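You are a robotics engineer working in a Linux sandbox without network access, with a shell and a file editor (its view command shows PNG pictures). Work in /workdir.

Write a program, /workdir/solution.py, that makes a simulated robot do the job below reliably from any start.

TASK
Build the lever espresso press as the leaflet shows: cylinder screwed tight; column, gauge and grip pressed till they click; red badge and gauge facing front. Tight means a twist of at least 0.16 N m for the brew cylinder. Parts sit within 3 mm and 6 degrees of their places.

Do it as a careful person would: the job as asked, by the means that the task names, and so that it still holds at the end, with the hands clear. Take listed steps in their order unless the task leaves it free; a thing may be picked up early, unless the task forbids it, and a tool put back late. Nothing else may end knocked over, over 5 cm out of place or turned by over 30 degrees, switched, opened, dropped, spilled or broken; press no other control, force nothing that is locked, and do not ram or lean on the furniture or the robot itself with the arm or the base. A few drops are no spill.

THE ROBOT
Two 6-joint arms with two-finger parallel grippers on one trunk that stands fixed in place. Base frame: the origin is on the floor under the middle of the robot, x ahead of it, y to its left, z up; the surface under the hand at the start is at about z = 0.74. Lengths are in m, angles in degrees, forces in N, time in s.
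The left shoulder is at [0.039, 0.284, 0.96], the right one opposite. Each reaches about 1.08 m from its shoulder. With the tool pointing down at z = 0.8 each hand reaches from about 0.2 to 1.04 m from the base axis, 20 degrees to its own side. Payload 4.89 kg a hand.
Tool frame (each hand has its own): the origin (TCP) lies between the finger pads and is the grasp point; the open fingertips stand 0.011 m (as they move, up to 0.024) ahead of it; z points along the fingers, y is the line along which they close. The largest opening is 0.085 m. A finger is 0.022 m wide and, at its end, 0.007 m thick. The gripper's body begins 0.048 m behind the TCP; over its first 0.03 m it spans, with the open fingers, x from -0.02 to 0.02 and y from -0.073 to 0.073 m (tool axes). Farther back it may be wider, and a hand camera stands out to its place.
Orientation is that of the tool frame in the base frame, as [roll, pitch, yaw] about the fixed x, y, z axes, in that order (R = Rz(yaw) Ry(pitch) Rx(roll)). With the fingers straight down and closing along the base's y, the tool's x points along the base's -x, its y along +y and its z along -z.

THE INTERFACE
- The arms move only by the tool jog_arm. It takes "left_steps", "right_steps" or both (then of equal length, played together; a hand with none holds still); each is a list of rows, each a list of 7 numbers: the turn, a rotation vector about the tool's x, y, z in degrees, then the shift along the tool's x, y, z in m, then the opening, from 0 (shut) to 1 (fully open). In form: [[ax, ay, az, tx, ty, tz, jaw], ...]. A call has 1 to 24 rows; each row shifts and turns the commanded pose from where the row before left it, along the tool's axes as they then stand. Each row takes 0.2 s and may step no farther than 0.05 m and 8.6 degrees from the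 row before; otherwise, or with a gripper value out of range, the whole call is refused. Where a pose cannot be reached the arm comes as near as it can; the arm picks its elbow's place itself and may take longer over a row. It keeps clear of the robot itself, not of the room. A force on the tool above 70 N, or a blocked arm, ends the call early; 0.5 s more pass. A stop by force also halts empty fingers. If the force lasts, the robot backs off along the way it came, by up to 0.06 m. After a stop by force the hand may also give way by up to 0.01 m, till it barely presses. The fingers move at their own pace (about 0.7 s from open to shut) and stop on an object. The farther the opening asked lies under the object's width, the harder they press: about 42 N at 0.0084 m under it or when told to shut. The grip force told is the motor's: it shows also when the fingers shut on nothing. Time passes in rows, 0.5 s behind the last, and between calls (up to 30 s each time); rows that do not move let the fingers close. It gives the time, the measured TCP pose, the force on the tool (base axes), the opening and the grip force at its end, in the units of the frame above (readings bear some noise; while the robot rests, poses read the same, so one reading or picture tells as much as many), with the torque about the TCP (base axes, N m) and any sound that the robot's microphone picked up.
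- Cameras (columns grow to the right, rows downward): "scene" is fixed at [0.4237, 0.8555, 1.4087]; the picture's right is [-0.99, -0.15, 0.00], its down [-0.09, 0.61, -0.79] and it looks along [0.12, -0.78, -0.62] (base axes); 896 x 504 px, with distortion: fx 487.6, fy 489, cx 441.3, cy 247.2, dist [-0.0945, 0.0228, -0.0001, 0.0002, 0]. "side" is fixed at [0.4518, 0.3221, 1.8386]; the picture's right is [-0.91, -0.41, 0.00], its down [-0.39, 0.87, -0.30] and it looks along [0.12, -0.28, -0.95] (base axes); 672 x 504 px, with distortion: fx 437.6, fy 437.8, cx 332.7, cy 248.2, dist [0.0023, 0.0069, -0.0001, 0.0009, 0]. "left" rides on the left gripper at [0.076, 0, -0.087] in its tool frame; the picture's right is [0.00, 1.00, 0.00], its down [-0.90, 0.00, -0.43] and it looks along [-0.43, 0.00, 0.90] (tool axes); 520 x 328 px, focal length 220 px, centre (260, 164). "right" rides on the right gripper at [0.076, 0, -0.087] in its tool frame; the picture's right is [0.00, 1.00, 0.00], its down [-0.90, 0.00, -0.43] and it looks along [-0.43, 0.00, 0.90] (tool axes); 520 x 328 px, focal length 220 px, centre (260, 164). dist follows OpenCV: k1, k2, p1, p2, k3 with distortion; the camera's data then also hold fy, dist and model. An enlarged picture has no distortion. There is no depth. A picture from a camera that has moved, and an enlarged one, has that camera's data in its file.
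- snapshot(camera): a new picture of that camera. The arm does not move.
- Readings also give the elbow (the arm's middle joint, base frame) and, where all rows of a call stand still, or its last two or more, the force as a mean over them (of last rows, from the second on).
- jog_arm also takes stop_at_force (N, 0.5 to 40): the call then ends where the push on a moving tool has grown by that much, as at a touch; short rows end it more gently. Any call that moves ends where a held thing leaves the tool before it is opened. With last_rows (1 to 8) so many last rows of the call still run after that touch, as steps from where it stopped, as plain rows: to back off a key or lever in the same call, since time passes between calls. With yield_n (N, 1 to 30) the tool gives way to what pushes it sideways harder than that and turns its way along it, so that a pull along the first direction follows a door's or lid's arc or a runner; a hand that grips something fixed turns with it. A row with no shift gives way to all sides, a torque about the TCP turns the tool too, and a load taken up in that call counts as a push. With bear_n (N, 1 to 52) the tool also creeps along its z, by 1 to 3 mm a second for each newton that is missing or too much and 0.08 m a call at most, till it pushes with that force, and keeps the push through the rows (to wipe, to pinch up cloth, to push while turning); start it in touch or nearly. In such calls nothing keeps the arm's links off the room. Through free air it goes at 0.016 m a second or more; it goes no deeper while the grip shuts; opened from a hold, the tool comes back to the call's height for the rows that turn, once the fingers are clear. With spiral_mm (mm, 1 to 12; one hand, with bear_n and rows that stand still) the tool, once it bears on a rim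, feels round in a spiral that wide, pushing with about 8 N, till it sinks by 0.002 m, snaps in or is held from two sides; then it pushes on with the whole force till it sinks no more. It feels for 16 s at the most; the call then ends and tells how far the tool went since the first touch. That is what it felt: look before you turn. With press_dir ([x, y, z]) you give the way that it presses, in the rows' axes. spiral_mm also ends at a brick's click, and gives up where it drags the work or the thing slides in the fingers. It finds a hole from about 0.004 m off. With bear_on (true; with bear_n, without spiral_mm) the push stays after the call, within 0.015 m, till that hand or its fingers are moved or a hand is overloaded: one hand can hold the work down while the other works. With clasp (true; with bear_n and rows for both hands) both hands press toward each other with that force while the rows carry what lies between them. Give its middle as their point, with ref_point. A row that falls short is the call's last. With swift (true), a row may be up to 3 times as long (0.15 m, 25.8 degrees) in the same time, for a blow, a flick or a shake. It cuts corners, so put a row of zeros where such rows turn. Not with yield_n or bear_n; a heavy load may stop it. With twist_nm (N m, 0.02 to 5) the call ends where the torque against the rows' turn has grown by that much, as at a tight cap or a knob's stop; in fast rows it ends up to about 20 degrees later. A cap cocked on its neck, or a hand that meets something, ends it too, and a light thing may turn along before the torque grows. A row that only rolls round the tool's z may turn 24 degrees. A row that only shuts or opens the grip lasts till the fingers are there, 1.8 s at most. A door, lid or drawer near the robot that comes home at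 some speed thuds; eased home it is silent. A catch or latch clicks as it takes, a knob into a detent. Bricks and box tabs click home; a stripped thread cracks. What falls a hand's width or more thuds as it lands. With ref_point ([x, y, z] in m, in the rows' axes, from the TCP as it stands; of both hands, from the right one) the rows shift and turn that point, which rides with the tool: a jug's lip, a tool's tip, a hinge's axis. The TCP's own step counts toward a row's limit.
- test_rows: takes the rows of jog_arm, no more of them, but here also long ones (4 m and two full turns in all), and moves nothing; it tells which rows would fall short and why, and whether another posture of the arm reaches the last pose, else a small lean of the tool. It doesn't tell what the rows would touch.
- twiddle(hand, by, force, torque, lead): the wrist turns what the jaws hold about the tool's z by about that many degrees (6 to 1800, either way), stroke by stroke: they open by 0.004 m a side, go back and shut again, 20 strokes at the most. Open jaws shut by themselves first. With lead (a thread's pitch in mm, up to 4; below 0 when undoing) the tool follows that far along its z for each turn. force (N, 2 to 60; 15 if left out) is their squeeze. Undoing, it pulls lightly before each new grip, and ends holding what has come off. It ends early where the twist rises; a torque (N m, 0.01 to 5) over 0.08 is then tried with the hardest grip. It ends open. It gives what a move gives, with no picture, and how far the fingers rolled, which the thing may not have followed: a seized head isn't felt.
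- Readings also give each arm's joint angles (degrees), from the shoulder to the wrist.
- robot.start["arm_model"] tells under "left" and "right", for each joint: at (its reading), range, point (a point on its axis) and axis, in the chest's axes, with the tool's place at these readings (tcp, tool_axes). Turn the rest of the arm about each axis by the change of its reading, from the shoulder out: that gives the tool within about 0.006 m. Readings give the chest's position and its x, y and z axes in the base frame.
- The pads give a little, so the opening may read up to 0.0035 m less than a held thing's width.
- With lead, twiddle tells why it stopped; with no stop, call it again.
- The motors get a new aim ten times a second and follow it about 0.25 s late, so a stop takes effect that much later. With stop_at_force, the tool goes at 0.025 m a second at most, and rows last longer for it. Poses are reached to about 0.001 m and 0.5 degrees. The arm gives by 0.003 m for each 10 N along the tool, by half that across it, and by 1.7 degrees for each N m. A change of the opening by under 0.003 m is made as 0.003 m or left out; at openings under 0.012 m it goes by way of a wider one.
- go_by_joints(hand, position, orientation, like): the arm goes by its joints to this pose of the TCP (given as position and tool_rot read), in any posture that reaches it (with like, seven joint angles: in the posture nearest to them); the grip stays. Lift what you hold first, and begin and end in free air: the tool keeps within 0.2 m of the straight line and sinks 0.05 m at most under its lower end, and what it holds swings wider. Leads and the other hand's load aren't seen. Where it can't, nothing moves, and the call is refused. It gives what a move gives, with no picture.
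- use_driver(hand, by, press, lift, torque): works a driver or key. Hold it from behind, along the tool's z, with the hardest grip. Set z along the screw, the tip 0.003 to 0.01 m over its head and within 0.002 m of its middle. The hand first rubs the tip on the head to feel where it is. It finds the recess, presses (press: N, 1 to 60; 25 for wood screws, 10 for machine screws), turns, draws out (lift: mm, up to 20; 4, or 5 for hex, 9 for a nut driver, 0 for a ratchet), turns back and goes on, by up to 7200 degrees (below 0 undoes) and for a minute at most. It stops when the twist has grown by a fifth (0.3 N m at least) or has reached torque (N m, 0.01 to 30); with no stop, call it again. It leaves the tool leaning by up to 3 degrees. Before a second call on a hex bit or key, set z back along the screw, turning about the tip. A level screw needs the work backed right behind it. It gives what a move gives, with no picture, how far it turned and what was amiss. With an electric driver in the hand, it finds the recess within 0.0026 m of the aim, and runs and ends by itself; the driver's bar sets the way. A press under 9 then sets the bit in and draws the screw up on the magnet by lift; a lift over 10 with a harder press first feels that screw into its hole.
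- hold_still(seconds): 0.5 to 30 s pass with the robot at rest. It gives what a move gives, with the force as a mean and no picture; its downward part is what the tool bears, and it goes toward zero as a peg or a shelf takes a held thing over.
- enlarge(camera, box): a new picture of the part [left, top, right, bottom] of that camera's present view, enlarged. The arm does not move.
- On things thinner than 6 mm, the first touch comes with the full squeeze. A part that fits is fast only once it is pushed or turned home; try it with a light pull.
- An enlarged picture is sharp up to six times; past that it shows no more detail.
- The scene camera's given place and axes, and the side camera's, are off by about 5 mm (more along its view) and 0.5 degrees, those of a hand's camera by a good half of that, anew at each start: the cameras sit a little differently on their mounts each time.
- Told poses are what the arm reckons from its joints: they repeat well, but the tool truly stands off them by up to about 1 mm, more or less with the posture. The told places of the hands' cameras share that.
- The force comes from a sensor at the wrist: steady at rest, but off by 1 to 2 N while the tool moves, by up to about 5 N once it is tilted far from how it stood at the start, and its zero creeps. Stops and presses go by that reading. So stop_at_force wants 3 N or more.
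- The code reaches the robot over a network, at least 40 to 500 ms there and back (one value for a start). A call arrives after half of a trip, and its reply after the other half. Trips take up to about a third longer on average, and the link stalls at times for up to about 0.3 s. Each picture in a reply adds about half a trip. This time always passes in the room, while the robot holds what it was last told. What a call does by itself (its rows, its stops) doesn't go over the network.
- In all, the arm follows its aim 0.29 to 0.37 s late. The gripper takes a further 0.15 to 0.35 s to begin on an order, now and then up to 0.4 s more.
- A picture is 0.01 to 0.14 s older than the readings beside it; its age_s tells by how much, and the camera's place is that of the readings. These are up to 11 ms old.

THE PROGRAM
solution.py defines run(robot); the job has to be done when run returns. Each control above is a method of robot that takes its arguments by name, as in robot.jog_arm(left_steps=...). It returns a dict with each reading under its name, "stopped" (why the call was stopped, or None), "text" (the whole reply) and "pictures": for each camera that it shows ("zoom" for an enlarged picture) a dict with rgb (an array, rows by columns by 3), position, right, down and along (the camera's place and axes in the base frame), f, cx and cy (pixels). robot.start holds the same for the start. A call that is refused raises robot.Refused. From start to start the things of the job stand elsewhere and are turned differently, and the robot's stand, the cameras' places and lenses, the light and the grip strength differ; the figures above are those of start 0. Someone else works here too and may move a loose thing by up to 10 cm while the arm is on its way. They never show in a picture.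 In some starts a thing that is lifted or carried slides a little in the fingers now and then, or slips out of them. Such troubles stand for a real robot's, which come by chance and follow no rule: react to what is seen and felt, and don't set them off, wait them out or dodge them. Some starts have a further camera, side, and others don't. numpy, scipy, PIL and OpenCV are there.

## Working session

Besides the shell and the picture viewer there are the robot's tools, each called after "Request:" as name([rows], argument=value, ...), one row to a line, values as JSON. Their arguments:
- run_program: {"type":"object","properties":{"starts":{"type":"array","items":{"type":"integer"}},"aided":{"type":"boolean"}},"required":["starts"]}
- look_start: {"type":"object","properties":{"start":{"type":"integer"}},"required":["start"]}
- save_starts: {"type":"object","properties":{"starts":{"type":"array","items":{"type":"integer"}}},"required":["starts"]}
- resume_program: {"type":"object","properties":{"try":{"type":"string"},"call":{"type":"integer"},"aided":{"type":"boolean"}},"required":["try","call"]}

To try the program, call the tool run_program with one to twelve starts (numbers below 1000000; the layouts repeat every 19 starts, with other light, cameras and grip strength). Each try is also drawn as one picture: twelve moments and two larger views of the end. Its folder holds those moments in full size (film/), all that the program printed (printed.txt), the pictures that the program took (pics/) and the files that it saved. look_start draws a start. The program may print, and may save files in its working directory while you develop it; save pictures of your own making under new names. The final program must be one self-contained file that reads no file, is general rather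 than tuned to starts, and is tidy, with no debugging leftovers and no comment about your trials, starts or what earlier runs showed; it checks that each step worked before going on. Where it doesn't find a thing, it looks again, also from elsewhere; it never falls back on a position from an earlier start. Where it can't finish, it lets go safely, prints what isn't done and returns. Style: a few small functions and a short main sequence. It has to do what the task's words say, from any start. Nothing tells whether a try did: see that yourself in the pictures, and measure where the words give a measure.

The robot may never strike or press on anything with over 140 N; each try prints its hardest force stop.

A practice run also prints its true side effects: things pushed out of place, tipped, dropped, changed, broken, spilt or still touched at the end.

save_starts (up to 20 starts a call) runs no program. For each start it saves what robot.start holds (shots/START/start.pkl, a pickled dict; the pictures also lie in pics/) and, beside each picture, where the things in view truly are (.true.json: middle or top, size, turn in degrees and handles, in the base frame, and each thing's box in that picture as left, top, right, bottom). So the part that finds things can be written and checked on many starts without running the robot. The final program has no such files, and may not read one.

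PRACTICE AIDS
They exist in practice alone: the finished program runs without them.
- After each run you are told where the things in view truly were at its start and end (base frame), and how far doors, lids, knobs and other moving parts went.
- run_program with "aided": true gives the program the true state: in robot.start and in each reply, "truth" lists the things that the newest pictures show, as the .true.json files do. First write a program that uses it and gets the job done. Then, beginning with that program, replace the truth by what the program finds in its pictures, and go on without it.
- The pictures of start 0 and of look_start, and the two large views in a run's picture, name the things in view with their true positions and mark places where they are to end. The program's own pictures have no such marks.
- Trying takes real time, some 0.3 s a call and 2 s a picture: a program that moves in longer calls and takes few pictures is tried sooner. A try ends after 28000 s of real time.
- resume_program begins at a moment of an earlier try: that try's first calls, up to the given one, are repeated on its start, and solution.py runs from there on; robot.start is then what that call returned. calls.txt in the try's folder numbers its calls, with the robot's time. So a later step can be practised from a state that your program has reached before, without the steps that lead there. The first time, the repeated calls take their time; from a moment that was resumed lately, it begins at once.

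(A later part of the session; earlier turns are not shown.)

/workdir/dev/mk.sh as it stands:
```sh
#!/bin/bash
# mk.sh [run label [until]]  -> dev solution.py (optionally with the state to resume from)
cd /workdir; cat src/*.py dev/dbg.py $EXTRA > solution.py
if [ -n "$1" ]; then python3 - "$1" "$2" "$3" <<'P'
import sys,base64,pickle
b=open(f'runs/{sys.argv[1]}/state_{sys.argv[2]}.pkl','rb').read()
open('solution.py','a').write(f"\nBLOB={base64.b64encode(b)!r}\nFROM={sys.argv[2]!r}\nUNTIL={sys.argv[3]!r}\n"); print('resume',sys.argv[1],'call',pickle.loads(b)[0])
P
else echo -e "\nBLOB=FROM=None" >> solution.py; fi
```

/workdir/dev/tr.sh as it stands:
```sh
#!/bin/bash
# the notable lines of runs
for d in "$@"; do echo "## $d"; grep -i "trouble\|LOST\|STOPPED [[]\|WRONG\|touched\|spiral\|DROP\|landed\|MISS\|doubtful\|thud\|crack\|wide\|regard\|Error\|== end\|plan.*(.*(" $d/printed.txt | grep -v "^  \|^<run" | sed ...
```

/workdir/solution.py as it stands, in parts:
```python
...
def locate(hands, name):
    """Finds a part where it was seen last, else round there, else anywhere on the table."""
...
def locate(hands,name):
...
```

```bash
cd /workdir && diff bak/src_025/e_search.py src/e_search.py | head -120; grep -n "^RESTS" -A4 bak/src_025/b_parts.py
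```

```text
16c16
<     def __init__(self, views, where, low=(0.15, -0.76), high=(1.15, 0.66), cell=3 * MM):
---
>     def __init__(self, views, low=(0.15, -0.76), high=(1.15, 0.66), cell=3 * MM):
19c19,20
<         self.open = np.ones(self.size, bool)
---
>         self.open, where = np.ones(self.size, bool), views[0].hand.where
>         tall = {name: T for name, T in where.items() if name in ('leaflet', *where.built[1:])}
20a22
>         masks = [view.unblocked(tall) for view in views]
22c24
<             total = sum(self.lay(view, image, z) for view, image in zip(views, images))
---
>             total = sum(self.lay(*picture, z) for picture in zip(views, images, masks))
27,28c29,30
<         for name, T in where.items():
<             self.erase(name, T)
---
>         on_foot = where.built and 'foot' in where and self.outline(apply(where['foot'], SHAPES['foot'].hull)).any()
>         self.floors = (BOARD - 0.003, TABLE + 0.018)[:1 + bool(on_foot)]
30c32
<     def lay(self, view, image, z):
---
>     def lay(self, view, image, mask, z):
39c41
<         return values * cv2.remap(view.unblocked, uv, None, cv2.INTER_NEAREST)[..., None]
---
>         return values * cv2.remap(mask, uv, None, cv2.INTER_NEAREST)[..., None]
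115,116c117,118
<         upright = name in ROUND and abs(up[2]) == 1
<         span = 180 if name in TWOFOLD and abs(up[2]) == 1 else 360
---
>         upright = name in ROUND and not up[:2].any()
>         span = 180 if name in TWOFOLD and not up[:2].any() else 360
118c120,121
<         found = [*layers.guesses(name, resting(name, up, TABLE if name == 'foot' else BOARD - 0.003), yaws)]
---
>         found = [guess for height in ([TABLE] if name == 'foot' else layers.floors)
>                  for guess in layers.guesses(name, resting(name, up, height), yaws)]
157a161,177
> def back_to_front(views, where, name):
>     """Whether the dial's fine marks, or the badge's red, show on the part's back or are missing from its front."""
>     votes = 0
>     for view, side in product(views, (1, -1) if name in FACES else ()):
>         T = inv(view.camera) @ where[name]
>         points = apply(T, FACES[name] * (1, side, 1) * MM)
>         uv, scale = view.pixels(points), view.f * MM / norm(points[0])
>         u, v = np.rint(uv[view.inside(uv) & in_sight(points, view.triangles(where))]).astype(int).T
>         u, v = np.array([u, v])[:, view.unblocked({})[v, u] > 0]
>         if len(u) > 300 and side * T[:3, 1] @ unit(points[0]) > 0.3 and scale > {'gauge': 2.2, 'column': 1}[name]:
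>             grey = view.image.mean(2)
>             marks = cv2.morphologyEx(grey, cv2.MORPH_BLACKHAT, np.ones((int(2.5 * scale) | 1,) * 2)) / grey
>             shown = (marks[v, u] > 0.04).mean() > 0.045 if name == 'gauge' else np.median(view.tints[v, u, 0]) > 0.55
>             votes += side if shown else -side
>     return votes < 0
> 
> 
185a206,207
>     if back_to_front(views, where, name):
>         where[name] = where[name] @ turn(Z, 180)
210c232
<     layers, boards = Layers(views, {}), []
---
>     layers, boards = Layers(views), []
227c249,251
<     layers, doubtful = Layers(views, where), []
---
>     layers, doubtful = Layers(views), []
>     for name in set(where) - set(where.built):
>         layers.erase(name, where[name])
246,249c270,272
<     old = where.pop(name)
<     middle, reach = apply(old, SHAPES[name].middle)[:2], SHAPES[name].radius + 0.035
<     layers = Layers(views, {}, middle - reach, middle + reach, 1.7 * MM)
<     identify(views, where, name, [old, *candidates(layers, name)])
---
>     middle, reach = middle_of(where, name)[:2], SHAPES[name].radius + 0.035
>     layers = Layers(views, middle - reach, middle + reach, 1.7 * MM)
>     identify(views, where, name, [where[name], *candidates(layers, name)])
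250a274,309
> 
> 
> def strange_edges(view, where, cells):
>     """Per cell: the doubled angle of a sharp edge that none of these things accounts for, 1 if there is one, 1 if seen."""
>     flat = [name for name in ('foot', *BOARDS) if name in where]
>     seen = view.unblocked({name: T for name, T in where.items() if name not in (*flat, 'table')})
>     known = [visible_edges(view, where, flat)[:, :3], apply(where['table'], np.linspace((-0.6, -0.4, 0), (0.6, -0.4, 0), 400))]
>     if 'foot' in where:
>         known.append(apply(where['foot'], LETTERING))
>     plain = seen.copy()
>     for point in apply(inv(view.camera), np.vstack(known)):
>         if point[2] > 0.1:
>             cv2.circle(plain, view.pixels(point).astype(int), int(4 + 3 * MM * view.f / point[2]), 0, -1)
>     uv = view.pixels(apply(inv(view.camera), cells)).astype(np.float32)
>     dx, dy = np.gradient(cv2.remap(view.image, uv, None, cv2.INTER_LINEAR), axis=(0, 1))
>     xx, yy, xy = (dx * dx).sum(2), (dy * dy).sum(2), (dx * dy).sum(2)
>     sharp = (xx + yy > (0.75 * view.grain) ** 2) * cv2.remap(plain, uv, None, cv2.INTER_NEAREST) / (xx + yy + 1e-6)
>     return np.dstack([sharp * (xx - yy), sharp * 2 * xy, sharp * (xx + yy), cv2.remap(seen, uv, None, cv2.INTER_NEAREST)])
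> 
> 
> def strange_spots(views, where, name):
>     """The places with edges, in more than one direction, that no other thing accounts for; the likeliest first."""
>     cell, radius = 1.7 * MM, SHAPES[name].radius
>     cells = apply(where['table'], np.stack(np.mgrid[-0.59:0.59:cell, -0.395:0.25:cell, 0.015:1], -1)[:, :, 0])
>     total = sum(strange_edges(view, {other: T for other, T in where.items() if other != name}, cells) for view in views)
>     mean = cv2.GaussianBlur(total[..., :3] / (total[..., 3:] + 0.5), (0, 0), (0.004 + radius / 3) / cell)
>     density = mean[..., 2] - 0.85 * norm(mean[..., :2], axis=2)
>     least, spots = max(0.35 * density.max(), 0.035), []
>     while density.max() > least and len(spots) < 3:
>         spot = cells[np.unravel_index(density.argmax(), density.shape)]
>         density[norm(cells - spot, axis=2) < radius + 0.02] = 0
>         for _ in range(4):
>             spot = np.average(cells, (0, 1), mean[..., 2] * (norm(cells - spot, axis=2) < radius + 0.01))
>         if all(norm(spot - other) > radius for other in spots):
>             spots.append(spot)
>     return spots
54:RESTS = {'foot': [Z], 'arm': [Z, -Z, X], 'beaker': [Z, Y, -Z], 'cylinder': [Z, Y, -Z], 'column': [Y, -Y, X, -X],
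55-         'grate': [Z, -Z], 'pan': [Z, -Z], 'grip': [Y, Z], 'lever': [Y, X], 'basket': [Z, Y, -Z], 'sleeve': [Z, Y],
56-         'plate': [Z, -Z], 'piston': [Z, Y - Z / 5], 'gauge': [Y, -Y, X], 'pin': [Y, Z]}
57-# Mean and spread of log(red / green), log(blue / green) and log brightness, against the table's.
58-COLOURS = {'wood': (0.09, -0.04, 0.1, 0.04, 0.05, 0.25), 'board': (-0.17, 0.23, 0.15, 0.03, 0.04, 0.25),
```

```bash
cd /workdir
bash dev/mk.sh && tail -3 solution.py
```

```text
    return out

BLOB=FROM=None
```

Request:
run_program(starts=[6,8,9,13], aided=true)

```text
start 6: the program ran to its end; ended at 2677 s after 1196 calls; force stops 0; side effects: none; picture: runs/027_start6/film.png
truly, at the start (base frame, m): press foot middle [0.761, -0.073, 0.765], turned 1.0 degrees; drip pan middle [0.712, 0.314, 0.757], turned 42.0 degrees; drip grate middle [0.606, 0.14, 0.753], turned 98.0 degrees; enamel beaker middle [0.55, 0.072, 0.769], turned -166.0 degrees; brew arm middle [0.723, 0.137, 0.766], turned -3.0 degrees; press basket middle [0.631, -0.224, 0.764], turned -144.0 degrees; shower plate middle [0.598, -0.35, 0.753], turned -167.0 degrees; heat sleeve middle [0.713, -0.264, 0.764], turned -96.0 degrees; piston middle [0.676, -0.349, 0.782], turned -120.0 degrees; lever middle [0.773, -0.343, 0.759], turned -6.0 degrees; hinge pin middle [0.818, -0.423, 0.758], turned 174.0 degrees; column middle [0.821, 0.283, 0.766], turned -158.0 degrees; brew cylinder middle [0.597, -0.463, 0.777], turned -81.0 degrees; pressure gauge middle [0.688, -0.412, 0.758], turned -93.0 degrees; lever grip middle [0.831, -0.302, 0.762], turned -6.0 degrees; frame board middle [0.708, 0.186, 0.757], turned -89.0 degrees
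truly, at the end (base frame, m): press foot middle [0.616, -0.084, 0.765], turned -90.0 degrees; drip pan middle [0.598, -0.083, 0.766], turned 90.0 degrees; drip grate middle [0.598, -0.083, 0.773], turned 90.0 degrees; enamel beaker middle [0.029, 0.3, 0.025], turned -117.0 degrees; brew arm middle [0.723, 0.137, 0.766], turned -3.0 degrees; press basket middle [0.631, -0.224, 0.764], turned -144.0 degrees; shower plate middle [0.598, -0.35, 0.753], turned -167.0 degrees; heat sleeve middle [0.713, -0.264, 0.764], turned -96.0 degrees; piston middle [0.676, -0.349, 0.782], turned -120.0 degrees; lever middle [0.773, -0.343, 0.759], turned -6.0 degrees; hinge pin middle [0.818, -0.423, 0.758], turned 174.0 degrees; column middle [0.821, 0.283, 0.766], turned -158.0 degrees; brew cylinder middle [0.597, -0.463, 0.777], turned -81.0 degrees; pressure gauge middle [0.688, -0.412, 0.758], turned -93.0 degrees; lever grip middle [0.831, -0.302, 0.762], turned -6.0 degrees
ker was not found.
[1059] beaker: inspect 0.78 0.69 moved [ 0.19 -0.14 -0.  ] [-0.   -0.    0.01] vs truth [-0.1  0.3 -0. ] tilt 0
[1064] beaker: inspect 0.40 0.27 moved [ 45.65 -35.03 -24.8 ] [  27.95 -116.65  127.7 ] vs truth [ 567.6 -269.4  741. ] tilt 88
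[1070] beaker: wide vs truth [ 521.7 -228.5  753.3] tilt 88
[1106] beaker: wide vs truth [ 521.7 -228.5  753.3] tilt 88
[1106] beaker: spot [0.74 0.19 0.75]
[1111] beaker: inspect 0.27 0.00 moved [-10.93  16.31  20.59] [87.44 39.57 23.83] vs truth [ 687.  -105.   760.7] tilt 88
[1111] beaker: spot [ 0.66 -0.21  0.75]
[1117] beaker: inspect 0.19 0.32 moved [-21.55  21.96   2.69] [  8.29 -14.98  94.67] vs truth [ 596.7 -512.5  742.8] tilt 88
[1117] beaker: spot [0.81 0.37 0.76]
[1122] beaker: inspect 0.16 0.20 moved [-14.95  22.82   7.2 ] [ -15.3   -17.76 -107.12] vs truth [751.9  76.4 747.3] tilt 88
[1127] beaker: inspect 0.28 0.31 moved [-1.63 -2.73 40.32] [-86.65   4.95  -2.82] vs truth [ 565.1 -649.2  745.9] tilt 88
[1134] beaker: wide vs truth [ 571.9 -647.7  706.1] tilt 88
[1134] beaker: spot [0.61 0.48 0.75]
[1138] beaker: inspect 0.45 0.25 moved [10.19 -0.36 46.53] [ 54.41 107.15  99.77] vs truth [588.7 189.5 786.7] tilt 88
[1138] beaker: spot [0.66 0.48 0.75]
[1142] beaker: inspect 0.43 0.10 moved [ 16.21  59.23 -32.42] [83.34 34.91 35.42] vs truth [601.3 236.1 707.7] tilt 88
[1177] beaker: wide vs truth [631.7 182.7 740.2] tilt 88
[1177] beaker: spot [0.74 0.19 0.76]
[1181] beaker: inspect 0.26 0.00 moved [-43.89   2.5  -22.81] [ 26.18   7.74 130.96] vs truth [ 674.6 -138.9  717.3] tilt 88
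[1181] beaker: spot [ 0.66 -0.21  0.76]
[1187] beaker: inspect 0.25 0.35 moved [-24.57  13.64  -9.55] [  6.42  -2.71 126.45] vs truth [ 600.6 -521.1  730.6] tilt 88
[1187] beaker: spot [ 0.72 -0.41  0.75]
[1191] beaker: inspect 0.17 0.08 moved [-40.1   12.4   -1.62] [ -39.44   -4.97 -124.77] vs truth [ 650.8 -725.7  738.5] tilt 88
[1195] beaker: inspect 0.47 0.10 moved [-1.22  0.84  6.13] [ 4.26  9.16 22.59] vs truth [ 567.  -763.3  753.1] tilt 88
Trouble: the beaker was not found.
Traceback (most recent call last):
  File "solution.py", line 1754, in run
    build_up_to(hands, name)
    ~~~~~~~~~~~^^^^^^^^^^^^^
  File "solution.py", line 1717, in build_up_to
    raise Trouble(f'gave up after {tries} tries')
<run_path>.Trouble: gave up after 8 tries
Stopped: gave up after 8 tries. Not done: beaker, column, arm, basket, plate, cylinder, sleeve, piston, gauge, lever, pin, grip.
[1195] == end clock 2668 cpu 966

start 8: the program ran to its end; ended at 1234 s after 525 calls; force stops 0; side effects: none; picture: runs/027_start8/film.png
truly, at the start (base frame, m): press foot middle [0.603, -0.061, 0.765], turned 57.0 degrees; drip pan middle [0.472, 0.349, 0.754], turned -5.0 degrees; drip grate middle [0.574, 0.346, 0.75], turned -90.0 degrees; enamel beaker middle [0.508, 0.099, 0.774], turned -64.0 degrees; brew arm middle [0.699, 0.143, 0.766], turned -87.0 degrees; press basket middle [0.572, -0.447, 0.764], turned 3.0 degrees; shower plate middle [0.532, -0.332, 0.753], turned 32.0 degrees; heat sleeve middle [0.601, -0.222, 0.764], turned 68.0 degrees; piston middle [0.606, -0.361, 0.782], turned 33.0 degrees; lever middle [0.668, -0.326, 0.759], turned 1.0 degrees; hinge pin middle [0.723, -0.399, 0.758], turned -179.0 degrees; column middle [0.583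, 0.182, 0.766], turned -173.0 degrees; brew cylinder middle [0.468, -0.455, 0.774], turned -40.0 degrees; pressure gauge middle [0.737, -0.485, 0.753], turned -177.0 degrees; lever grip middle [0.72, -0.277, 0.762], turned 1.0 degrees; frame board middle [0.632, 0.227, 0.757], turned -87.0 degrees
truly, at the end (base frame, m): press foot middle [0.55, -0.057, 0.765], turned -90.0 degrees; drip pan middle [0.533, -0.057, 0.766], turned -90.0 degrees; drip grate middle [0.874, 0.124, 0.744], turned -140.0 degrees; enamel beaker middle [0.506, 0.099, 0.774], turned -63.0 degrees; brew arm middle [0.699, 0.143, 0.766], turned -87.0 degrees; press basket middle [0.572, -0.447, 0.764], turned 3.0 degrees; shower plate middle [0.532, -0.332, 0.753], turned 32.0 degrees; heat sleeve middle [0.601, -0.222, 0.764], turned 68.0 degrees; piston middle [0.606, -0.361, 0.782], turned 33.0 degrees; lever middle [0.668, -0.326, 0.759], turned 1.0 degrees; hinge pin middle [0.723, -0.399, 0.758], turned -179.0 degrees; column middle [0.583, 0.182, 0.766], turned -173.0 degrees; brew cylinder middle [0.468, -0.455, 0.774], turned -40.0 degrees; pressure gauge middle [0.737, -0.485, 0.753], turned -177.0 degrees; lever grip middle [0.72, -0.277, 0.762], turned 1.0 degrees; lever board middle [0.611, -0.343, 0.749], turned -89.0 degrees
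te was not found.
[417] grate: inspect 0.77 0.69 moved [ 0.36  0.27 -0.  ] [ 0.   -0.    0.01] vs truth [ 0.7  0.  -0. ] tilt 0
[422] grate: inspect 0.41 0.41 moved [ 65.53 -12.44   5.82] [ 88.18 127.49 -23.21] vs truth [  8.6  -8.4 -11.3] tilt 142
[428] grate: wide vs truth [ -4.2 -74.  -14.8] tilt 142
[428] grate: spot [0.54 0.14 0.75]
[432] grate: inspect 0.46 0.51 moved [ -3.98 -13.86  19.21] [-16.05  -1.85 130.67] vs truth [ 2.2 -0.4 -6.3] tilt 142
[467] grate: wide vs truth [ -4.7  12.2 -25.5] tilt 142
[467] grate: spot [0.54 0.13 0.75]
[471] grate: inspect 0.51 0.54 moved [ -1.4  -15.15  15.09] [-30.61  12.38 138.04] vs truth [  4.8  -1.2 -10.4] tilt 142
[475] grate: inspect 0.52 0.50 moved [-2.94 -0.27  7.92] [-3.58 16.71  2.02] vs truth [ 4.1 -0.9 -2. ] tilt 142
[475] grate: plan left(27,15)
[478] grate: pre-grasp 0.55 moved [-1.04 -1.89 -1.62] [-0.27 -0.39  1.34] vs truth [ 5.6  1.3 -2.5] tilt 142
[483] grate: width 80.3 of 79.7 force [-0.6  0.3 -0.3]
   [488] SOUND ['heard: thud']
[488] grate: LOST at [0.87 0.12 0.88] width 59.8 heard: thud | stopped in row 4 (left hand): the held thing left the tool
Trouble: the grate slipped out of the fingers.
[495] grate: inspect 0.77 0.68 moved [-0.34 -0.32  0.  ] [-0.    0.   -0.01] vs truth [ 0.4  0.4 -0. ] tilt 0
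[500] grate: inspect 0.81 0.49 moved [  3.39   3.12 -15.09] [  0.55  -0.07 174.89] vs truth [-0.5  0.3 -5.4] tilt 180
[504] grate: inspect 0.77 0.52 moved [-0.04 -0.    0.43] [-0.13 -0.03 -0.05] vs truth [-0.5  0.3 -5. ] tilt 180
Trouble: no way to handle the grate.
[509] grate: inspect 0.76 0.69 moved [ 0.32 -0.11  0.  ] [-0. -0. -0.] vs truth [ 0.2  0.  -0. ] tilt 0
[514] grate: inspect 0.80 0.51 moved [-0.3   0.17 -0.63] [0.12 0.01 0.03] vs truth [-0.1  0.4 -5.6] tilt 180
Trouble: no way to handle the grate.
[519] grate: inspect 0.75 0.69 moved [-0.19  0.23  0.01] [ 0.    0.   -0.04] vs truth [ 0.5  0.2 -0. ] tilt 0
[524] grate: inspect 0.74 0.56 moved [-0.29 -0.28  0.33] [0.26 0.26 0.04] vs truth [-0.1  0.8 -5.3] tilt 180
Trouble: no way to handle the grate.
Traceback (most recent call last):
  File "solution.py", line 1754, in run
    build_up_to(hands, name)
    ~~~~~~~~~~~^^^^^^^^^^^^^
  File "solution.py", line 1717, in build_up_to
    raise Trouble(f'gave up after {tries} tries')
<run_path>.Trouble: gave up after 8 tries
Stopped: gave up after 8 tries. Not done: grate, beaker, column, arm, basket, plate, cylinder, sleeve, piston, gauge, lever, pin, grip.
[524] == end clock 1218 cpu 438

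start 9: the program ran to its end; ended at 1205 s after 454 calls; force stops 0; side effects: press grate is still touched; picture: runs/027_start9/film.png
truly, at the start (base frame, m): press foot middle [0.366, 0.044, 0.765], turned -77.0 degrees; drip pan middle [0.273, 0.435, 0.757], turned -51.0 degrees; drip grate middle [0.32, 0.31, 0.753], turned -90.0 degrees; enamel beaker middle [0.308, 0.123, 0.765], turned 8.0 degrees; brew arm middle [0.46, 0.285, 0.766], turned 168.0 degrees; press basket middle [0.384, -0.242, 0.764], turned 152.0 degrees; shower plate middle [0.279, -0.237, 0.753], turned 101.0 degrees; heat sleeve middle [0.403, -0.158, 0.764], turned -96.0 degrees; piston middle [0.37, -0.446, 0.754], turned 7.0 degrees; lever middle [0.464, -0.237, 0.759], turned -6.0 degrees; hinge pin middle [0.509, -0.316, 0.758], turned 174.0 degrees; column middle [0.477, 0.458, 0.763], turned 109.0 degrees; brew cylinder middle [0.31, -0.131, 0.777], turned -179.0 degrees; pressure gauge middle [0.484, -0.37, 0.758], turned -69.0 degrees; lever grip middle [0.521, -0.195, 0.762], turned -6.0 degrees; press leaflet middle [0.725, -0.209, 0.873], turned -75.0 degrees
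truly, at the end (base frame, m): press foot middle [0.427, 0.002, 0.765], turned -90.0 degrees; drip pan middle [0.411, 0.002, 0.766], turned -90.0 degrees; drip grate middle [0.307, 0.398, 0.813], turned -97.0 degrees; enamel beaker middle [0.308, 0.123, 0.765], turned 8.0 degrees; brew arm middle [0.46, 0.285, 0.766], turned 168.0 degrees; press basket middle [0.384, -0.242, 0.764], turned 152.0 degrees; shower plate middle [0.279, -0.237, 0.753], turned 101.0 degrees; heat sleeve middle [0.403, -0.158, 0.764], turned -96.0 degrees; lever middle [0.464, -0.237, 0.759], turned -6.0 degrees; hinge pin middle [0.509, -0.316, 0.758], turned 174.0 degrees; column middle [0.477, 0.458, 0.763], turned 109.0 degrees; brew cylinder middle [0.31, -0.131, 0.777], turned -179.0 degrees; pressure gauge middle [0.484, -0.37, 0.758], turned -69.0 degrees; lever grip middle [0.521, -0.195, 0.762], turned -6.0 degrees; frame board middle [0.405, 0.31, 0.757], turned -90.0 degrees
97] grate: inspect 0.81 0.59 moved [-0.31  8.51 -1.61] [-0.31  0.07 -0.17] vs truth [ 0.7 -0.4  0.2] tilt 0
[297] grate: plan right(0,1)
[307] grate: pre-grasp 0.83 moved [-0.12 -0.36  0.89] [-0.21 -0.09 -0.05] vs truth [ 1.  -0.5  1.1] tilt 0
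[314] grate: width 56.0 of 56 force [ 0.5 -0.7  1. ]
Trouble: no free way for the right hand.
[324] grate: inspect 0.70 0.67 moved [-0.05 -0.52  0.06] [ 0.   -0.    0.14] vs truth [ 1.1 -0.6 -0. ] tilt 0
[337] grate: regard 0.76 moved [-0.16  1.87  0.61] [0.51 0.44 0.08] vs truth [-0.2 -0.4  1.1] tilt 0
[337] grate: plan right(0,1)
Trouble: no free way for the right hand.
[347] grate: inspect 0.70 0.65 moved [ 0.23 -0.03 -0.  ] [-0.   -0.    0.02] vs truth [ 1.1 -0.8 -0. ] tilt 0
[360] grate: regard 0.75 moved [-0.64  0.16  2.48] [ 0.46 -0.03 -0.37] vs truth [-0.4 -1.   3.6] tilt 0
[360] grate: plan right(0,1)
Trouble: no free way for the right hand.
[370] grate: inspect 0.70 0.67 moved [-0.14  0.   -0.01] [-0.  0.  0.] vs truth [ 1.1 -0.6 -0. ] tilt 0
[383] grate: regard 0.74 moved [ 0.49 -1.49 -3.29] [-1.3  -0.74  0.68] vs truth [ 1.1 -0.7  0.3] tilt 0
[383] grate: plan right(0,1)
Trouble: no free way for the right hand.
[393] grate: inspect 0.71 0.65 moved [-0.09 -0.29  0.02] [-0.    0.    0.01] vs truth [ 0.8 -0.5 -0. ] tilt 0
[406] grate: regard 0.75 moved [0.2  1.32 0.84] [ 0.88  0.73 -0.34] vs truth [-0.2 -0.4  1.1] tilt 0
[406] grate: plan right(0,1)
Trouble: no free way for the right hand.
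[416] grate: inspect 0.70 0.65 moved [ 0.09  0.37 -0.  ] [-0.   -0.    0.01] vs truth [ 1.2 -0.6 -0. ] tilt 0
[429] grate: regard 0.74 moved [ 0.06 -0.12 -0.38] [-0.53 -0.25  0.21] vs truth [-0.1 -0.3  0.7] tilt 0
[429] grate: plan right(0,1)
Trouble: no free way for the right hand.
[439] grate: inspect 0.71 0.68 moved [-0.24  0.05 -0.01] [ 0.    0.   -0.03] vs truth [ 1.2 -0.4 -0. ] tilt 0
[452] grate: regard 0.75 moved [-0.    0.15  0.1 ] [ 0.32  0.07 -0.04] vs truth [-0.2 -0.3  0.8] tilt 0
[452] grate: plan right(0,1)
Trouble: no free way for the right hand.
Traceback (most recent call last):
  File "solution.py", line 1754, in run
    build_up_to(hands, name)
    ~~~~~~~~~~~^^^^^^^^^^^^^
  File "solution.py", line 1717, in build_up_to
    raise Trouble(f'gave up after {tries} tries')
<run_path>.Trouble: gave up after 8 tries
Stopped: gave up after 8 tries. Not done: grate, beaker, column, arm, basket, plate, cylinder, sleeve, piston, gauge, lever, pin, grip.
[454] == end clock 1205 cpu 353
[454] grate: plan right(0,0)

start 13: the program ran to its end; ended at 1607 s after 830 calls; force stops 0; side effects: none; picture: runs/027_start13/film.png
truly, at the start (base frame, m): press foot middle [0.602, -0.01, 0.765], turned 78.0 degrees; drip pan middle [0.487, 0.411, 0.757], turned 104.0 degrees; drip grate middle [0.517, 0.258, 0.753], turned -45.0 degrees; enamel beaker middle [0.629, 0.348, 0.774], turned 22.0 degrees; brew arm middle [0.689, 0.177, 0.766], turned 5.0 degrees; press basket middle [0.609, -0.163, 0.764], turned 105.0 degrees; shower plate middle [0.512, -0.209, 0.753], turned 79.0 degrees; heat sleeve middle [0.604, -0.263, 0.764], turned -175.0 degrees; piston middle [0.637, -0.449, 0.754], turned 163.0 degrees; lever middle [0.673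, -0.232, 0.759], turned -4.0 degrees; hinge pin middle [0.72, -0.31, 0.758], turned 176.0 degrees; column middle [0.682, 0.423, 0.766], turned 97.0 degrees; brew cylinder middle [0.507, -0.297, 0.777], turned 33.0 degrees; pressure gauge middle [0.763, -0.368, 0.753], turned -162.0 degrees; lever grip middle [0.73, -0.189, 0.762], turned -4.0 degrees; frame board middle [0.62, 0.305, 0.757], turned -89.0 degrees
truly, at the end (base frame, m): press foot middle [0.538, 0.031, 0.765], turned -90.0 degrees; drip pan middle [0.521, 0.031, 0.766], turned 90.0 degrees; drip grate middle [0.52, 0.031, 0.773], turned -90.0 degrees; enamel beaker middle [0.52, 0.031, 0.803], turned -12.0 degrees; brew arm middle [0.551, 0.015, 0.869], turned -90.0 degrees; press basket middle [0.52, 0.031, 0.858], turned 123.0 degrees; shower plate middle [0.52, 0.031, 0.873], turned 84.0 degrees; heat sleeve middle [0.519, 0.031, 0.897], turned -149.0 degrees; piston middle [0.519, 0.031, 0.911], turned 161.0 degrees; lever middle [0.526, 0.031, 0.953], turned -90.0 degrees; hinge pin middle [0.596, 0.021, 0.955], turned 171.0 degrees; column middle [0.595, 0.031, 0.863], turned -90.0 degrees; brew cylinder middle [0.52, 0.031, 0.893], turned -100.0 degrees; pressure gauge middle [0.52, -0.025, 0.892], turned -90.0 degrees; lever grip middle [0.445, 0.031, 0.951], turned -90.0 degrees; lever board middle [0.614, -0.243, 0.749], turned -94.0 degrees
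up [0.85 0.75] moved [-0.14  1.74  0.88] [ 0.01  0.21 -1.29] vs truth [-0.3  0.3  0.2] tilt 91
[697] lever: line up [0.82 0.75] moved [-0.52 -0.11  0.46] [-0.09 -0.15 -0.65] vs truth [-1.2  0.3  0.2] tilt 91
[705] lever: advance left 1.3 [-0.7  0.9 -0.1]
[706] lever: backed [-0.18  1.56  0.19] [-0.7  0.6  0.7]
[713] lever: check [0.81 0.7 ] moved [ 0.93 -0.15 -0.82] [0.01 0.46 1.74] vs truth [ 0.5 -0.   0.2] tilt 92
[713] == pin clock 1384 cpu 190
[721] pin: inspect 0.69 0.67 moved [ 0.6   1.34 -0.58] [1.71 2.93 0.07] vs truth [-0.2  0.2  0. ] tilt 90
[721] pin: plan right(8,0)
[725] pin: pre-grasp 0.63 moved [ 0.22 -0.05  0.12] [0.19 0.15 0.01] vs truth [-0.4  0.4 -0.1] tilt 90
[730] pin: width 18.0 of 17.7 force [-0.4  1.5  1.2]
[735] pin: line up [0.63 0.67] moved [-0.3  -0.16 -0.3 ] [ 0.66 -0.23  0.03] vs truth [ 0.1 -0.1 -0.2] tilt 90
[742] pin: line up [0.61 0.7 ] moved [0.75 0.17 0.36] [ 0.27  0.39 -0.02] vs truth [0.3 0.1 0.2] tilt 90
[750] pin: advance left 0.2 [-0.3 -0.7  0.3]
[758] pin: check [0.76 0.74] moved [-0.33 -0.46 -0.42] [-0.73 -0.49  0.02] vs truth [ 0.7  0.6 -0.3] tilt 92
[758] == grip clock 1466 cpu 198
[767] grip: inspect 0.74 0.64 moved [-0.62  1.41  0.75] [ 3.32  0.13 13.64] vs truth [-0.9  0.4 -0.4] tilt 90
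[767] grip: plan right(5,2)
[770] grip: pre-grasp 0.72 moved [ 0.33 -0.73 -0.59] [-0.48  0.16 -0.  ] vs truth [-0.5  1.  -1. ] tilt 90
[777] grip: width 25.7 of 25.8 force [-0.2  0.7  1. ]
[784] grip: line up [0.75 0.76 0.57] moved [0.34 1.41 0.73] [ 0.7  -0.   -0.06] vs truth [ 0.9 -0.5  0.6] tilt 93
[791] grip: line up [0.73 0.73 0.65] moved [ 0.11 -0.21 -0.41] [-0.49 -0.15 -0.09] vs truth [1.2 0.4 0.7] tilt 92
[799] grip: advance left 2.5 [-2.4  0.5  0.9]
[808] grip: squeeze left 2.3 [-4.3  0.3  1. ] [ 6.4 -0.8 -1. ]
[809] grip: squeeze left 2.3 [-4.2  0.4  1.1] [ 6.2 -1.  -0.8]
[810] grip: squeeze left 2.3 [-8.8  0.4  1.9] [11.2 -1.7 -0.7]
[811] grip: squeeze left 2.2 [-13.3   0.    2.9] [16.  -2.6 -0.9]
[812] grip: squeeze left 2.2 [-13.3   0.    2.6] [17.9 -0.9 -0.9]
   [813] SOUND ['heard: snap']
[813] grip: squeeze left 1.1 [-15.9  -0.8   3.8] [20.8 -3.  -1.1]
[814] grip: relax [-9.1 -0.3  2.3] [11.7 -1.8 -0.8]
[824] grip: check [0.7  0.68 0.84] moved [-0.22 -0.1   1.23] [-0.31 -0.26  0.01] vs truth [ 1.4  0.2 -0. ] tilt 92
[824] == review clock 1588 cpu 207
[829] review: check [0.62 0.74] moved [-0.37  1.12 -0.11] [ 0.38  0.46 -0.38] vs truth [-0.3  0.3 -0.2] tilt 0
The press is built.
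[829] == end clock 1600 cpu 210
```

```bash
cd /workdir && grep -n "" runs/027_start6/printed.txt | sed -n 1,60p | cut -c1-190 | grep -v "wide\|spot" | awk 'NR>14' | head -34
```

```text
15:[100] pan: inspect 0.74 0.65 moved [ 0.66 -0.68  1.17] [1.19 2.28 0.37] vs truth [-0.4  0.6 -0.2] tilt 0
16:[100] pan: plan left(1,0)
17:[103] pan: pre-grasp 0.66 moved [-0.11  0.16  0.61] [ 0.31  0.48 -0.13] vs truth [-0.6  0.6  0.4] tilt 0
18:[110] pan: width 56.1 of 56 force [-0.3  1.  -0.6]
19:[117] pan: line up [0.54 0.72] moved [ 0.32 -0.1  -0.55] [ 0.25  0.26 -0.1 ] vs truth [-0.4 -0.1  0.1] tilt 1
20:[120] pan: line up [0.56 0.76] moved [-0.13 -0.38 -0.12] [ 0.1  -0.22  0.12] vs truth [ 0.6  0.4 -0.2] tilt 1
21:[127] pan: advance left 1.0 [ 0.1  0.7 -0.3]
22:[132] pan: check [0.6  0.72] moved [ 0.38 -0.4  -0.4 ] [ 0.17  0.05 -0.08] vs truth [ 0.7  0.1 -0.4] tilt 0
23:[132] == grate clock 271 cpu 80
24:[137] grate: inspect 0.87 0.63 moved [ 0.26 -0.33 -0.81] [-0.12 -0.03 -0.05] vs truth [0.2 0.6 0.4] tilt 0
25:[137] grate: plan left(0,0)
26:[140] grate: pre-grasp 0.85 moved [-0.13 -0.12 -0.42] [-0.28  0.19 -0.03] vs truth [0.3 0.4 0. ] tilt 0
27:[143] grate: width 56.1 of 56 force [-0.7  0.8 -0.6]
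28:[150] grate: line up [0.84 0.71] moved [0.4  0.41 0.75] [0.3  0.03 0.26] vs truth [ 0.2  0.8 -0.4] tilt 1
29:[157] grate: line up [0.86 0.78] moved [ 0.19 -0.26 -0.2 ] [-0.04 -0.05  0.02] vs truth [0.3 0.5 0.1] tilt 0
30:[163] grate: advance left 2.5 [-0.5  0.9 -1.5]
31:[168] grate: check [0.82 0.76] moved [-0.04  0.71  0.23] [-0.35 -0.12  0.28] vs truth [0.1 0.1 0.3] tilt 0
32:[168] == beaker clock 326 cpu 86
33:[173] beaker: inspect 0.81 0.57 moved [-0.06  0.33  0.87] [ 0.11 -0.4  -7.04] vs truth [-0.5  0.4  0.4] tilt 16
34:[173] beaker: plan right(2,15)
35:[177] beaker: pre-grasp 0.64 moved [ 0.45 -0.34 -0.35] [-0.   -0.27 -0.01] vs truth [-0.1 -0.   0.1] tilt 16
36:[184] beaker: width 51.3 of 51.5 force [0.4 0.3 0. ]
37:[186] beaker: LOST at [0.56 0.07 0.82] width 40.1 stopped in row 2 (right hand): the held thing left the tool
38:Trouble: the beaker slipped out of the fingers.
39:   [187] SOUND ['heard: thud']
40:[193] beaker: inspect 0.74 0.67 moved [-0.05  0.23 -0.  ] [-0.   -0.   -0.03] vs truth [ 0.   0.8 -0. ] tilt 0
41:[198] beaker: inspect 0.09 0.31 moved [-37.74  37.4   13.36] [26.34  2.46 84.21] vs truth [ 487.  -186.3  757.1] tilt 88
44:[210] beaker: inspect 0.18 0.17 moved [-5.74 -7.11  7.82] [ 8.32  4.05 -7.11] vs truth [ 496.8 -351.2  748. ] tilt 88
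47:[249] beaker: inspect 0.16 0.00 moved [-0.04  4.08 15.89] [ 9.05 14.29 -0.47] vs truth [ 704.8 -107.   756. ] tilt 88
49:[255] beaker: inspect 0.33 0.07 moved [-30.95   6.42  -8.52] [-15.01   1.   -50.95] vs truth [ 600.9 -527.7  731.6] tilt 88
51:[259] beaker: inspect 0.31 0.61 moved [-47.55  -9.78   8.86] [-10.15 -28.43 -49.2 ] vs truth [ 580.5 -814.6  749. ] tilt 88
52:[263] beaker: inspect 0.34 0.36 moved [ 4.86 -4.72 -1.96] [ -7.59 -15.67  -3.83] vs truth [ 567.6 -652.7  703.4] tilt 88
55:[274] beaker: inspect 0.14 0.25 moved [ 8.58  3.36 28.41] [-7.88  1.68  2.72] vs truth [590.  191.  768.6] tilt 88
57:[278] beaker: inspect 0.40 0.21 moved [-12.53  25.47  42.57] [ 51.77 107.29  99.09] vs truth [599.2 191.8 782.7] tilt 88
```

```bash
cd /workdir && grep -v "wide\|spot\|^  File\|inspect 0.7" runs/027_start8/printed.txt | cut -c1-170 | awk '/== grate/{f=1} f' | head -40
```

```text
[119] == grate clock 264 cpu 75
[124] grate: inspect 0.86 0.62 moved [ 0.34 -0.79  4.03] [-178.61    0.05   -6.62] vs truth [-0.6  0.  -0.4] tilt 11
[128] grate: inspect 0.86 0.60 moved [0.16 0.1  0.02] [-0.02 -0.01 -0.03] vs truth [-0.7  0.2 -0.4] tilt 11
[128] grate: plan left(11,1)
[131] grate: pre-grasp 0.86 moved [ 0.25 -0.62 -0.59] [-0.44  0.17 -0.1 ] vs truth [-0.1  0.3 -1. ] tilt 11
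[135] grate: width 56.2 of 56 force [-0.1  0.1  0.4]
[136] grate: LOST at [0.57 0.35 0.77] width 49.7 
Trouble: the grate slipped out of the fingers.
[149] grate: inspect 0.84 0.63 moved [ 2.07 -0.14 -8.83] [ 0.26 -0.15  0.14] vs truth [ 0.2  0.7 -0.7] tilt 11
[149] grate: plan left(11,1)
[152] grate: pre-grasp 0.86 moved [-0.3  -0.23 -0.22] [-0.38  0.1  -0.08] vs truth [ 0.4  0.4 -0.8] tilt 11
[158] grate: width 56.2 of 56 force [ 0.3  0.2 -0.1]
[161] grate: LOST at [0.54 0.05 0.85] width 2.9 stopped in row 12 (left hand): the held thing left the tool
Trouble: the grate slipped out of the fingers.
[174] grate: inspect 0.38 0.52 moved [64.1  -7.99 19.34] [-12.33   9.98 103.7 ] vs truth [ 4.6 -9.4  2.4] tilt 142
[184] grate: inspect 0.47 0.48 moved [ 3.02 -8.84 20.89] [-22.58   1.78 133.74] vs truth [ 2.9  8.9 -4.6] tilt 142
[223] grate: inspect 0.50 0.47 moved [ 1.82 -5.35 17.28] [-34.44   8.88 137.06] vs truth [-0.3  8.4 -8.2] tilt 142
[227] grate: inspect 0.48 0.49 moved [ 1.67  0.2  -0.19] [0.1  0.79 0.5 ] vs truth [-1.7  8.1 -9.2] tilt 142
[231] grate: inspect 0.34 0.50 moved [ -1.87  -1.75 -17.95] [  7.99   5.65 -11.76] vs truth [  6.4   4.9 -16.3] tilt 142
[241] grate: inspect 0.29 0.48 moved [  6.1  -11.32  23.94] [-13.46  15.08 159.81] vs truth [ 5.8  9.9 -1.6] tilt 142
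[280] grate: inspect 0.40 0.49 moved [ -1.42 -16.76  12.17] [-15.71   4.16 137.32] vs truth [  5.8  -2.  -13.3] tilt 142
[284] grate: inspect 0.23 0.44 moved [ -6.06   0.48 -25.44] [-10.15 -16.36  -0.05] vs truth [ -2.1 -13.1 -15.2] tilt 142
Trouble: the grate was not found.
[294] grate: inspect 0.35 0.35 moved [ 60.47 -11.1   12.47] [ 84.7  148.56 -17.85] vs truth [  7.5 -13.2  -4.5] tilt 142
[304] grate: inspect 0.48 0.48 moved [ 4.   -9.35 20.97] [-22.5    1.8  133.81] vs truth [ 4.1  8.8 -4.5] tilt 142
[343] grate: inspect 0.37 0.53 moved [ 2.27 -3.4  25.17] [-15.66   3.52 138.65] vs truth [-1.   9.9 -0.3] tilt 142
[347] grate: inspect 0.33 0.46 moved [-4.42 -6.47  4.61] [-175.59    3.42   33.01] vs truth [3.  9.4 4.3] tilt 142
[357] grate: inspect 0.12 0.73 moved [42.99 38.82  3.78] [-157.43  -65.59  -23.98] vs truth [-13.2 406.7 -21.7] tilt 142
[361] grate: inspect 0.55 0.45 moved [ 7.05 -4.82 25.18] [-46.41  12.32 139.5 ] vs truth [ 2.8 10.9 -0.3] tilt 142
[369] grate: inspect 0.66 0.49 moved [ 0.03 -0.06  4.54] [-179.85   -0.     -0.03] vs truth [ 0.4  9.2 -4.3] tilt 142
[408] grate: inspect 0.37 0.54 moved [ 2.09 -3.04 25.89] [-18.84   3.04 138.76] vs truth [-1.6 10.1  0.4] tilt 142
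[412] grate: inspect 0.31 0.41 moved [-14.21  -2.08   0.74] [ -1.94   7.05 -29.3 ] vs truth [14.2  2.4 -4.2] tilt 142
Trouble: the grate was not found.
[422] grate: inspect 0.41 0.41 moved [ 65.53 -12.44   5.82] [ 88.18 127.49 -23.21] vs truth [  8.6  -8.4 -11.3] tilt 142
[432] grate: inspect 0.46 0.51 moved [ -3.98 -13.86  19.21] [-16.05  -1.85 130.67] vs truth [ 2.2 -0.4 -6.3] tilt 142
[471] grate: inspect 0.51 0.54 moved [ -1.4  -15.15  15.09] [-30.61  12.38 138.04] vs truth [  4.8  -1.2 -10.4] tilt 142
[475] grate: inspect 0.52 0.50 moved [-2.94 -0.27  7.92] [-3.58 16.71  2.02] vs truth [ 4.1 -0.9 -2. ] tilt 142
[475] grate: plan left(27,15)
[478] grate: pre-grasp 0.55 moved [-1.04 -1.89 -1.62] [-0.27 -0.39  1.34] vs truth [ 5.6  1.3 -2.5] tilt 142
[483] grate: width 80.3 of 79.7 force [-0.6  0.3 -0.3]
```

```bash
cd /workdir && grep -v "wide\|spot\|^  File" runs/027_start9/printed.txt | cut -c1-170 | awk '/== grate/{f=1} f' | head -30; bash dev/tr.sh runs/027_start13
```

```text
[260] == grate clock 735 cpu 254
[265] grate: inspect 0.82 0.50 moved [ 0.48  0.39 -1.23] [  -2.19   -0.42 -179.84] vs truth [ 1.1 -0.9 -0.2] tilt 0
[265] grate: plan right(0,1)
[273] grate: pre-grasp 0.83 moved [0.19 0.18 1.1 ] [-0.24  0.01 -0.15] vs truth [ 0.9 -0.7  0.9] tilt 0
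[277] grate: width 0.0 of 56 force [ 0.3 -0.2  1.2]
Trouble: the fingers missed the grate.
[289] grate: inspect 0.75 0.68 moved [-0.28  0.75 -0.09] [-0.01 -0.   -0.04] vs truth [ 1.6 -0.6 -0.1] tilt 0
[293] grate: inspect 0.70 0.56 moved [87.59  3.86  0.89] [ 0.46  0.01 -6.85] vs truth [ 9.1 -1.1  1.9] tilt 0
[297] grate: inspect 0.81 0.59 moved [-0.31  8.51 -1.61] [-0.31  0.07 -0.17] vs truth [ 0.7 -0.4  0.2] tilt 0
[297] grate: plan right(0,1)
[307] grate: pre-grasp 0.83 moved [-0.12 -0.36  0.89] [-0.21 -0.09 -0.05] vs truth [ 1.  -0.5  1.1] tilt 0
[314] grate: width 56.0 of 56 force [ 0.5 -0.7  1. ]
Trouble: no free way for the right hand.
[324] grate: inspect 0.70 0.67 moved [-0.05 -0.52  0.06] [ 0.   -0.    0.14] vs truth [ 1.1 -0.6 -0. ] tilt 0
[337] grate: regard 0.76 moved [-0.16  1.87  0.61] [0.51 0.44 0.08] vs truth [-0.2 -0.4  1.1] tilt 0
[337] grate: plan right(0,1)
Trouble: no free way for the right hand.
[347] grate: inspect 0.70 0.65 moved [ 0.23 -0.03 -0.  ] [-0.   -0.    0.02] vs truth [ 1.1 -0.8 -0. ] tilt 0
[360] grate: regard 0.75 moved [-0.64  0.16  2.48] [ 0.46 -0.03 -0.37] vs truth [-0.4 -1.   3.6] tilt 0
[360] grate: plan right(0,1)
Trouble: no free way for the right hand.
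[370] grate: inspect 0.70 0.67 moved [-0.14  0.   -0.01] [-0.  0.  0.] vs truth [ 1.1 -0.6 -0. ] tilt 0
[383] grate: regard 0.74 moved [ 0.49 -1.49 -3.29] [-1.3  -0.74  0.68] vs truth [ 1.1 -0.7  0.3] tilt 0
[383] grate: plan right(0,1)
Trouble: no free way for the right hand.
[393] grate: inspect 0.71 0.65 moved [-0.09 -0.29  0.02] [-0.    0.    0.01] vs truth [ 0.8 -0.5 -0. ] tilt 0
[406] grate: regard 0.75 moved [0.2  1.32 0.84] [ 0.88  0.73 -0.34] vs truth [-0.2 -0.4  1.1] tilt 0
[406] grate: plan right(0,1)
Trouble: no free way for the right hand.
[416] grate: inspect 0.70 0.65 moved [ 0.09  0.37 -0.  ] [-0.   -0.    0.01] vs truth [ 1.2 -0.6 -0. ] tilt 0
## runs/027_start13
[57] explore: doubtful ['piston']
[67] explore: wide vs truth [132.7  91.2  30. ] tilt 103
[209] column: plan left(3,35) right(55,0)
[303] arm: spiral left 34.7 [-1.   0.7  0.5] 
[496] sleeve: LOST at [ 0.56 -0.12  0.98] width 0.0 heard: thud | stopped in row 4 (right hand): the held thing left the tool
Trouble: the sleeve slipped out of the fingers.
[560] piston: plan right(22,51) left(54,1)
[613] piston: spiral left 0.7 [ 1.3 -0.9  0.9] : [0.0006, -0.0001, -0.0404] SANK
[829] == end clock 1600 cpu 210
```

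```bash
cd /workdir && grep -H "LOST" runs/02[3-7]_*/printed.txt | sed 's/runs\///; s/\/printed.txt//' | cut -c1-150; echo; awk '/== grate/{exit} 1' runs/027_start9/printed.txt | grep -v "wide\|spot\|line up" | cut -c1-150 | head -50
```

```text
024_start4:[645] lever: LOST at [ 0.71 -0.15  0.8 ] width 0.0 stopped in row 1 (right hand): the held thing left the tool
024_start6:[551] piston: LOST at [ 0.62 -0.14  0.98] width 0.0 heard: thud | stopped in row 6 (right hand): the held thing left the tool
025_start6:[287] arm: LOST at [0.7  0.11 1.05] width 32.0 heard: thud | stopped in row 7 (left hand): the held thing left the tool
025_start6:[602] gauge: LOST at [ 0.68 -0.3   0.87] width 0.0 stopped in row 8 (right hand): the held thing left the tool
027_start13:[496] sleeve: LOST at [ 0.56 -0.12  0.98] width 0.0 heard: thud | stopped in row 4 (right hand): the held thing left the tool
027_start6:[71] foot: LOST at [ 0.76 -0.07  0.84] width 0.0 stopped in row 2 (right hand): the held thing left the tool
027_start6:[186] beaker: LOST at [0.56 0.07 0.82] width 40.1 stopped in row 2 (right hand): the held thing left the tool
027_start8:[136] grate: LOST at [0.57 0.35 0.77] width 49.7 
027_start8:[161] grate: LOST at [0.54 0.05 0.85] width 2.9 stopped in row 12 (left hand): the held thing left the tool
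027_start8:[488] grate: LOST at [0.87 0.12 0.88] width 59.8 heard: thud | stopped in row 4 (left hand): the held thing left the tool

[57] explore: doubtful []
[57] == foot clock 115 cpu 62
[61] foot: inspect 0.80 0.75 moved [ 0.7   0.15 -0.21] [-0.01  0.    0.04] vs truth [ 1.  -1.2  0. ] tilt 0
[61] foot: plan left(0,0)
[65] foot: pre-grasp 0.81 moved [-0.73 -0.54  0.16] [-0.02 -0.11 -0.16] vs truth [ 0.3 -0.6  0.2] tilt 0
[71] foot: width 42.4 of 42.4 force [0.7 1.1 3. ]
[82] foot: inspect 0.74 0.78 moved [ 0.01  0.7  -3.27] [ 1.3  -0.   -0.08] vs truth [ 1.1 -0.8  0. ] tilt 0
[82] == pan clock 194 cpu 70
[87] pan: inspect 0.71 0.63 moved [ 1.68  1.04 -1.71] [-1.66  5.82  0.1 ] vs truth [ 0.5 -0.4 -0.3] tilt 0
[87] pan: plan right(2,0)
Trouble: no free way for the right hand.
[93] pan: inspect 0.76 0.78 moved [ 0.1   0.33 -0.  ] [-0.   -0.   -0.04] vs truth [ 1.4 -0.9  0. ] tilt 0
[97] pan: inspect 0.68 0.59 moved [ 0.1  -0.15 -0.57] [-0.1   0.44  0.37] vs truth [ 0.6 -0.2 -0.8] tilt 0
[97] pan: plan right(2,0)
Trouble: no free way for the right hand.
[104] pan: inspect 0.77 0.78 moved [-0.4  -0.01 -0.  ] [0. 0. 0.] vs truth [ 1.4 -0.5  0. ] tilt 0
[108] pan: inspect 0.67 0.60 moved [0.01 0.19 0.11] [-0.   -0.04  0.03] vs truth [ 0.4 -0.3 -0.7] tilt 0
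[108] pan: plan right(2,0)
[120] pan: pre-grasp 0.66 moved [ 0.03 -0.69  0.67] [-0.54 -0.27 -0.98] vs truth [ 0.9  0.1 -0. ] tilt 0
[127] pan: width 0.0 of 56 force [ 0.4 -0.4  1. ]
Trouble: the fingers missed the pan.
[142] pan: inspect 0.74 0.74 moved [ 0.61 -0.39 -0.05] [ 0.   -0.    0.08] vs truth [ 1.  -1.1 -0. ] tilt 0
[154] pan: inspect 0.65 0.74 moved [ 0.43  0.06 -0.75] [ 2.61 -0.25  0.78] vs truth [ 0.6  0.4 -0.8] tilt 0
[154] pan: plan right(2,0)
Trouble: no free way for the right hand.
[161] pan: inspect 0.76 0.78 moved [-0.23  0.18  0.05] [-0.    0.   -0.05] vs truth [ 1.2 -0.9  0. ] tilt 0
[165] pan: inspect 0.67 0.58 moved [-0.68  0.78 -0.3 ] [-1.92  0.6   0.1 ] vs truth [ 0.4 -0.6 -1.1] tilt 0
[165] pan: plan right(2,0)
Trouble: no free way for the right hand.
[172] pan: inspect 0.79 0.77 moved [ 0.18 -0.07 -0.  ] [-0.   -0.    0.08] vs truth [ 1.1 -1.1  0. ] tilt 0
[176] pan: inspect 0.70 0.68 moved [ 1.45 -1.02 -0.97] [-0.33 -0.94 -1.13] vs truth [ 0.3  1.2 -2.1] tilt 0
[176] pan: plan right(1,0)
[188] pan: pre-grasp 0.65 moved [-0.95 -0.73  1.42] [ 0.31 -0.14  0.37] vs truth [ 1.5  0.9 -0.6] tilt 0
[195] pan: width 56.0 of 56 force [-0.4 -0.7  1.4]
Trouble: no free way for the right hand.
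[203] pan: inspect 0.77 0.74 moved [-0.49  0.16 -0.12] [ 0.    0.   -0.03] vs truth [ 1.3 -0.6 -0.1] tilt 0
[211] pan: regard 0.66 moved [-0.85  0.44 -3.85] [ 2.21 -0.8   0.09] vs truth [ 1.  -0.4  0.8] tilt 0
[211] pan: plan right(1,2)
Trouble: no free way for the right hand.
[220] pan: inspect 0.77 0.74 moved [ 0.03 -0.07  0.11] [0.   0.   0.03] vs truth [ 1.2 -0.6  0. ] tilt 0
[228] pan: regard 0.67 moved [ 0.26  0.03 -0.65] [-0.42  0.1   0.13] vs truth [ 1.2 -0.1  0.6] tilt 0
[228] pan: plan right(1,2)
[255] pan: advance left 0.8 [-0.2 -0.1  1.6]
[260] pan: check [0.7  0.74] moved [-0.21 -0.13  0.21] [-0.13  0.86  0.04] vs truth [-0.3 -0.9  0.2] tilt 0
```

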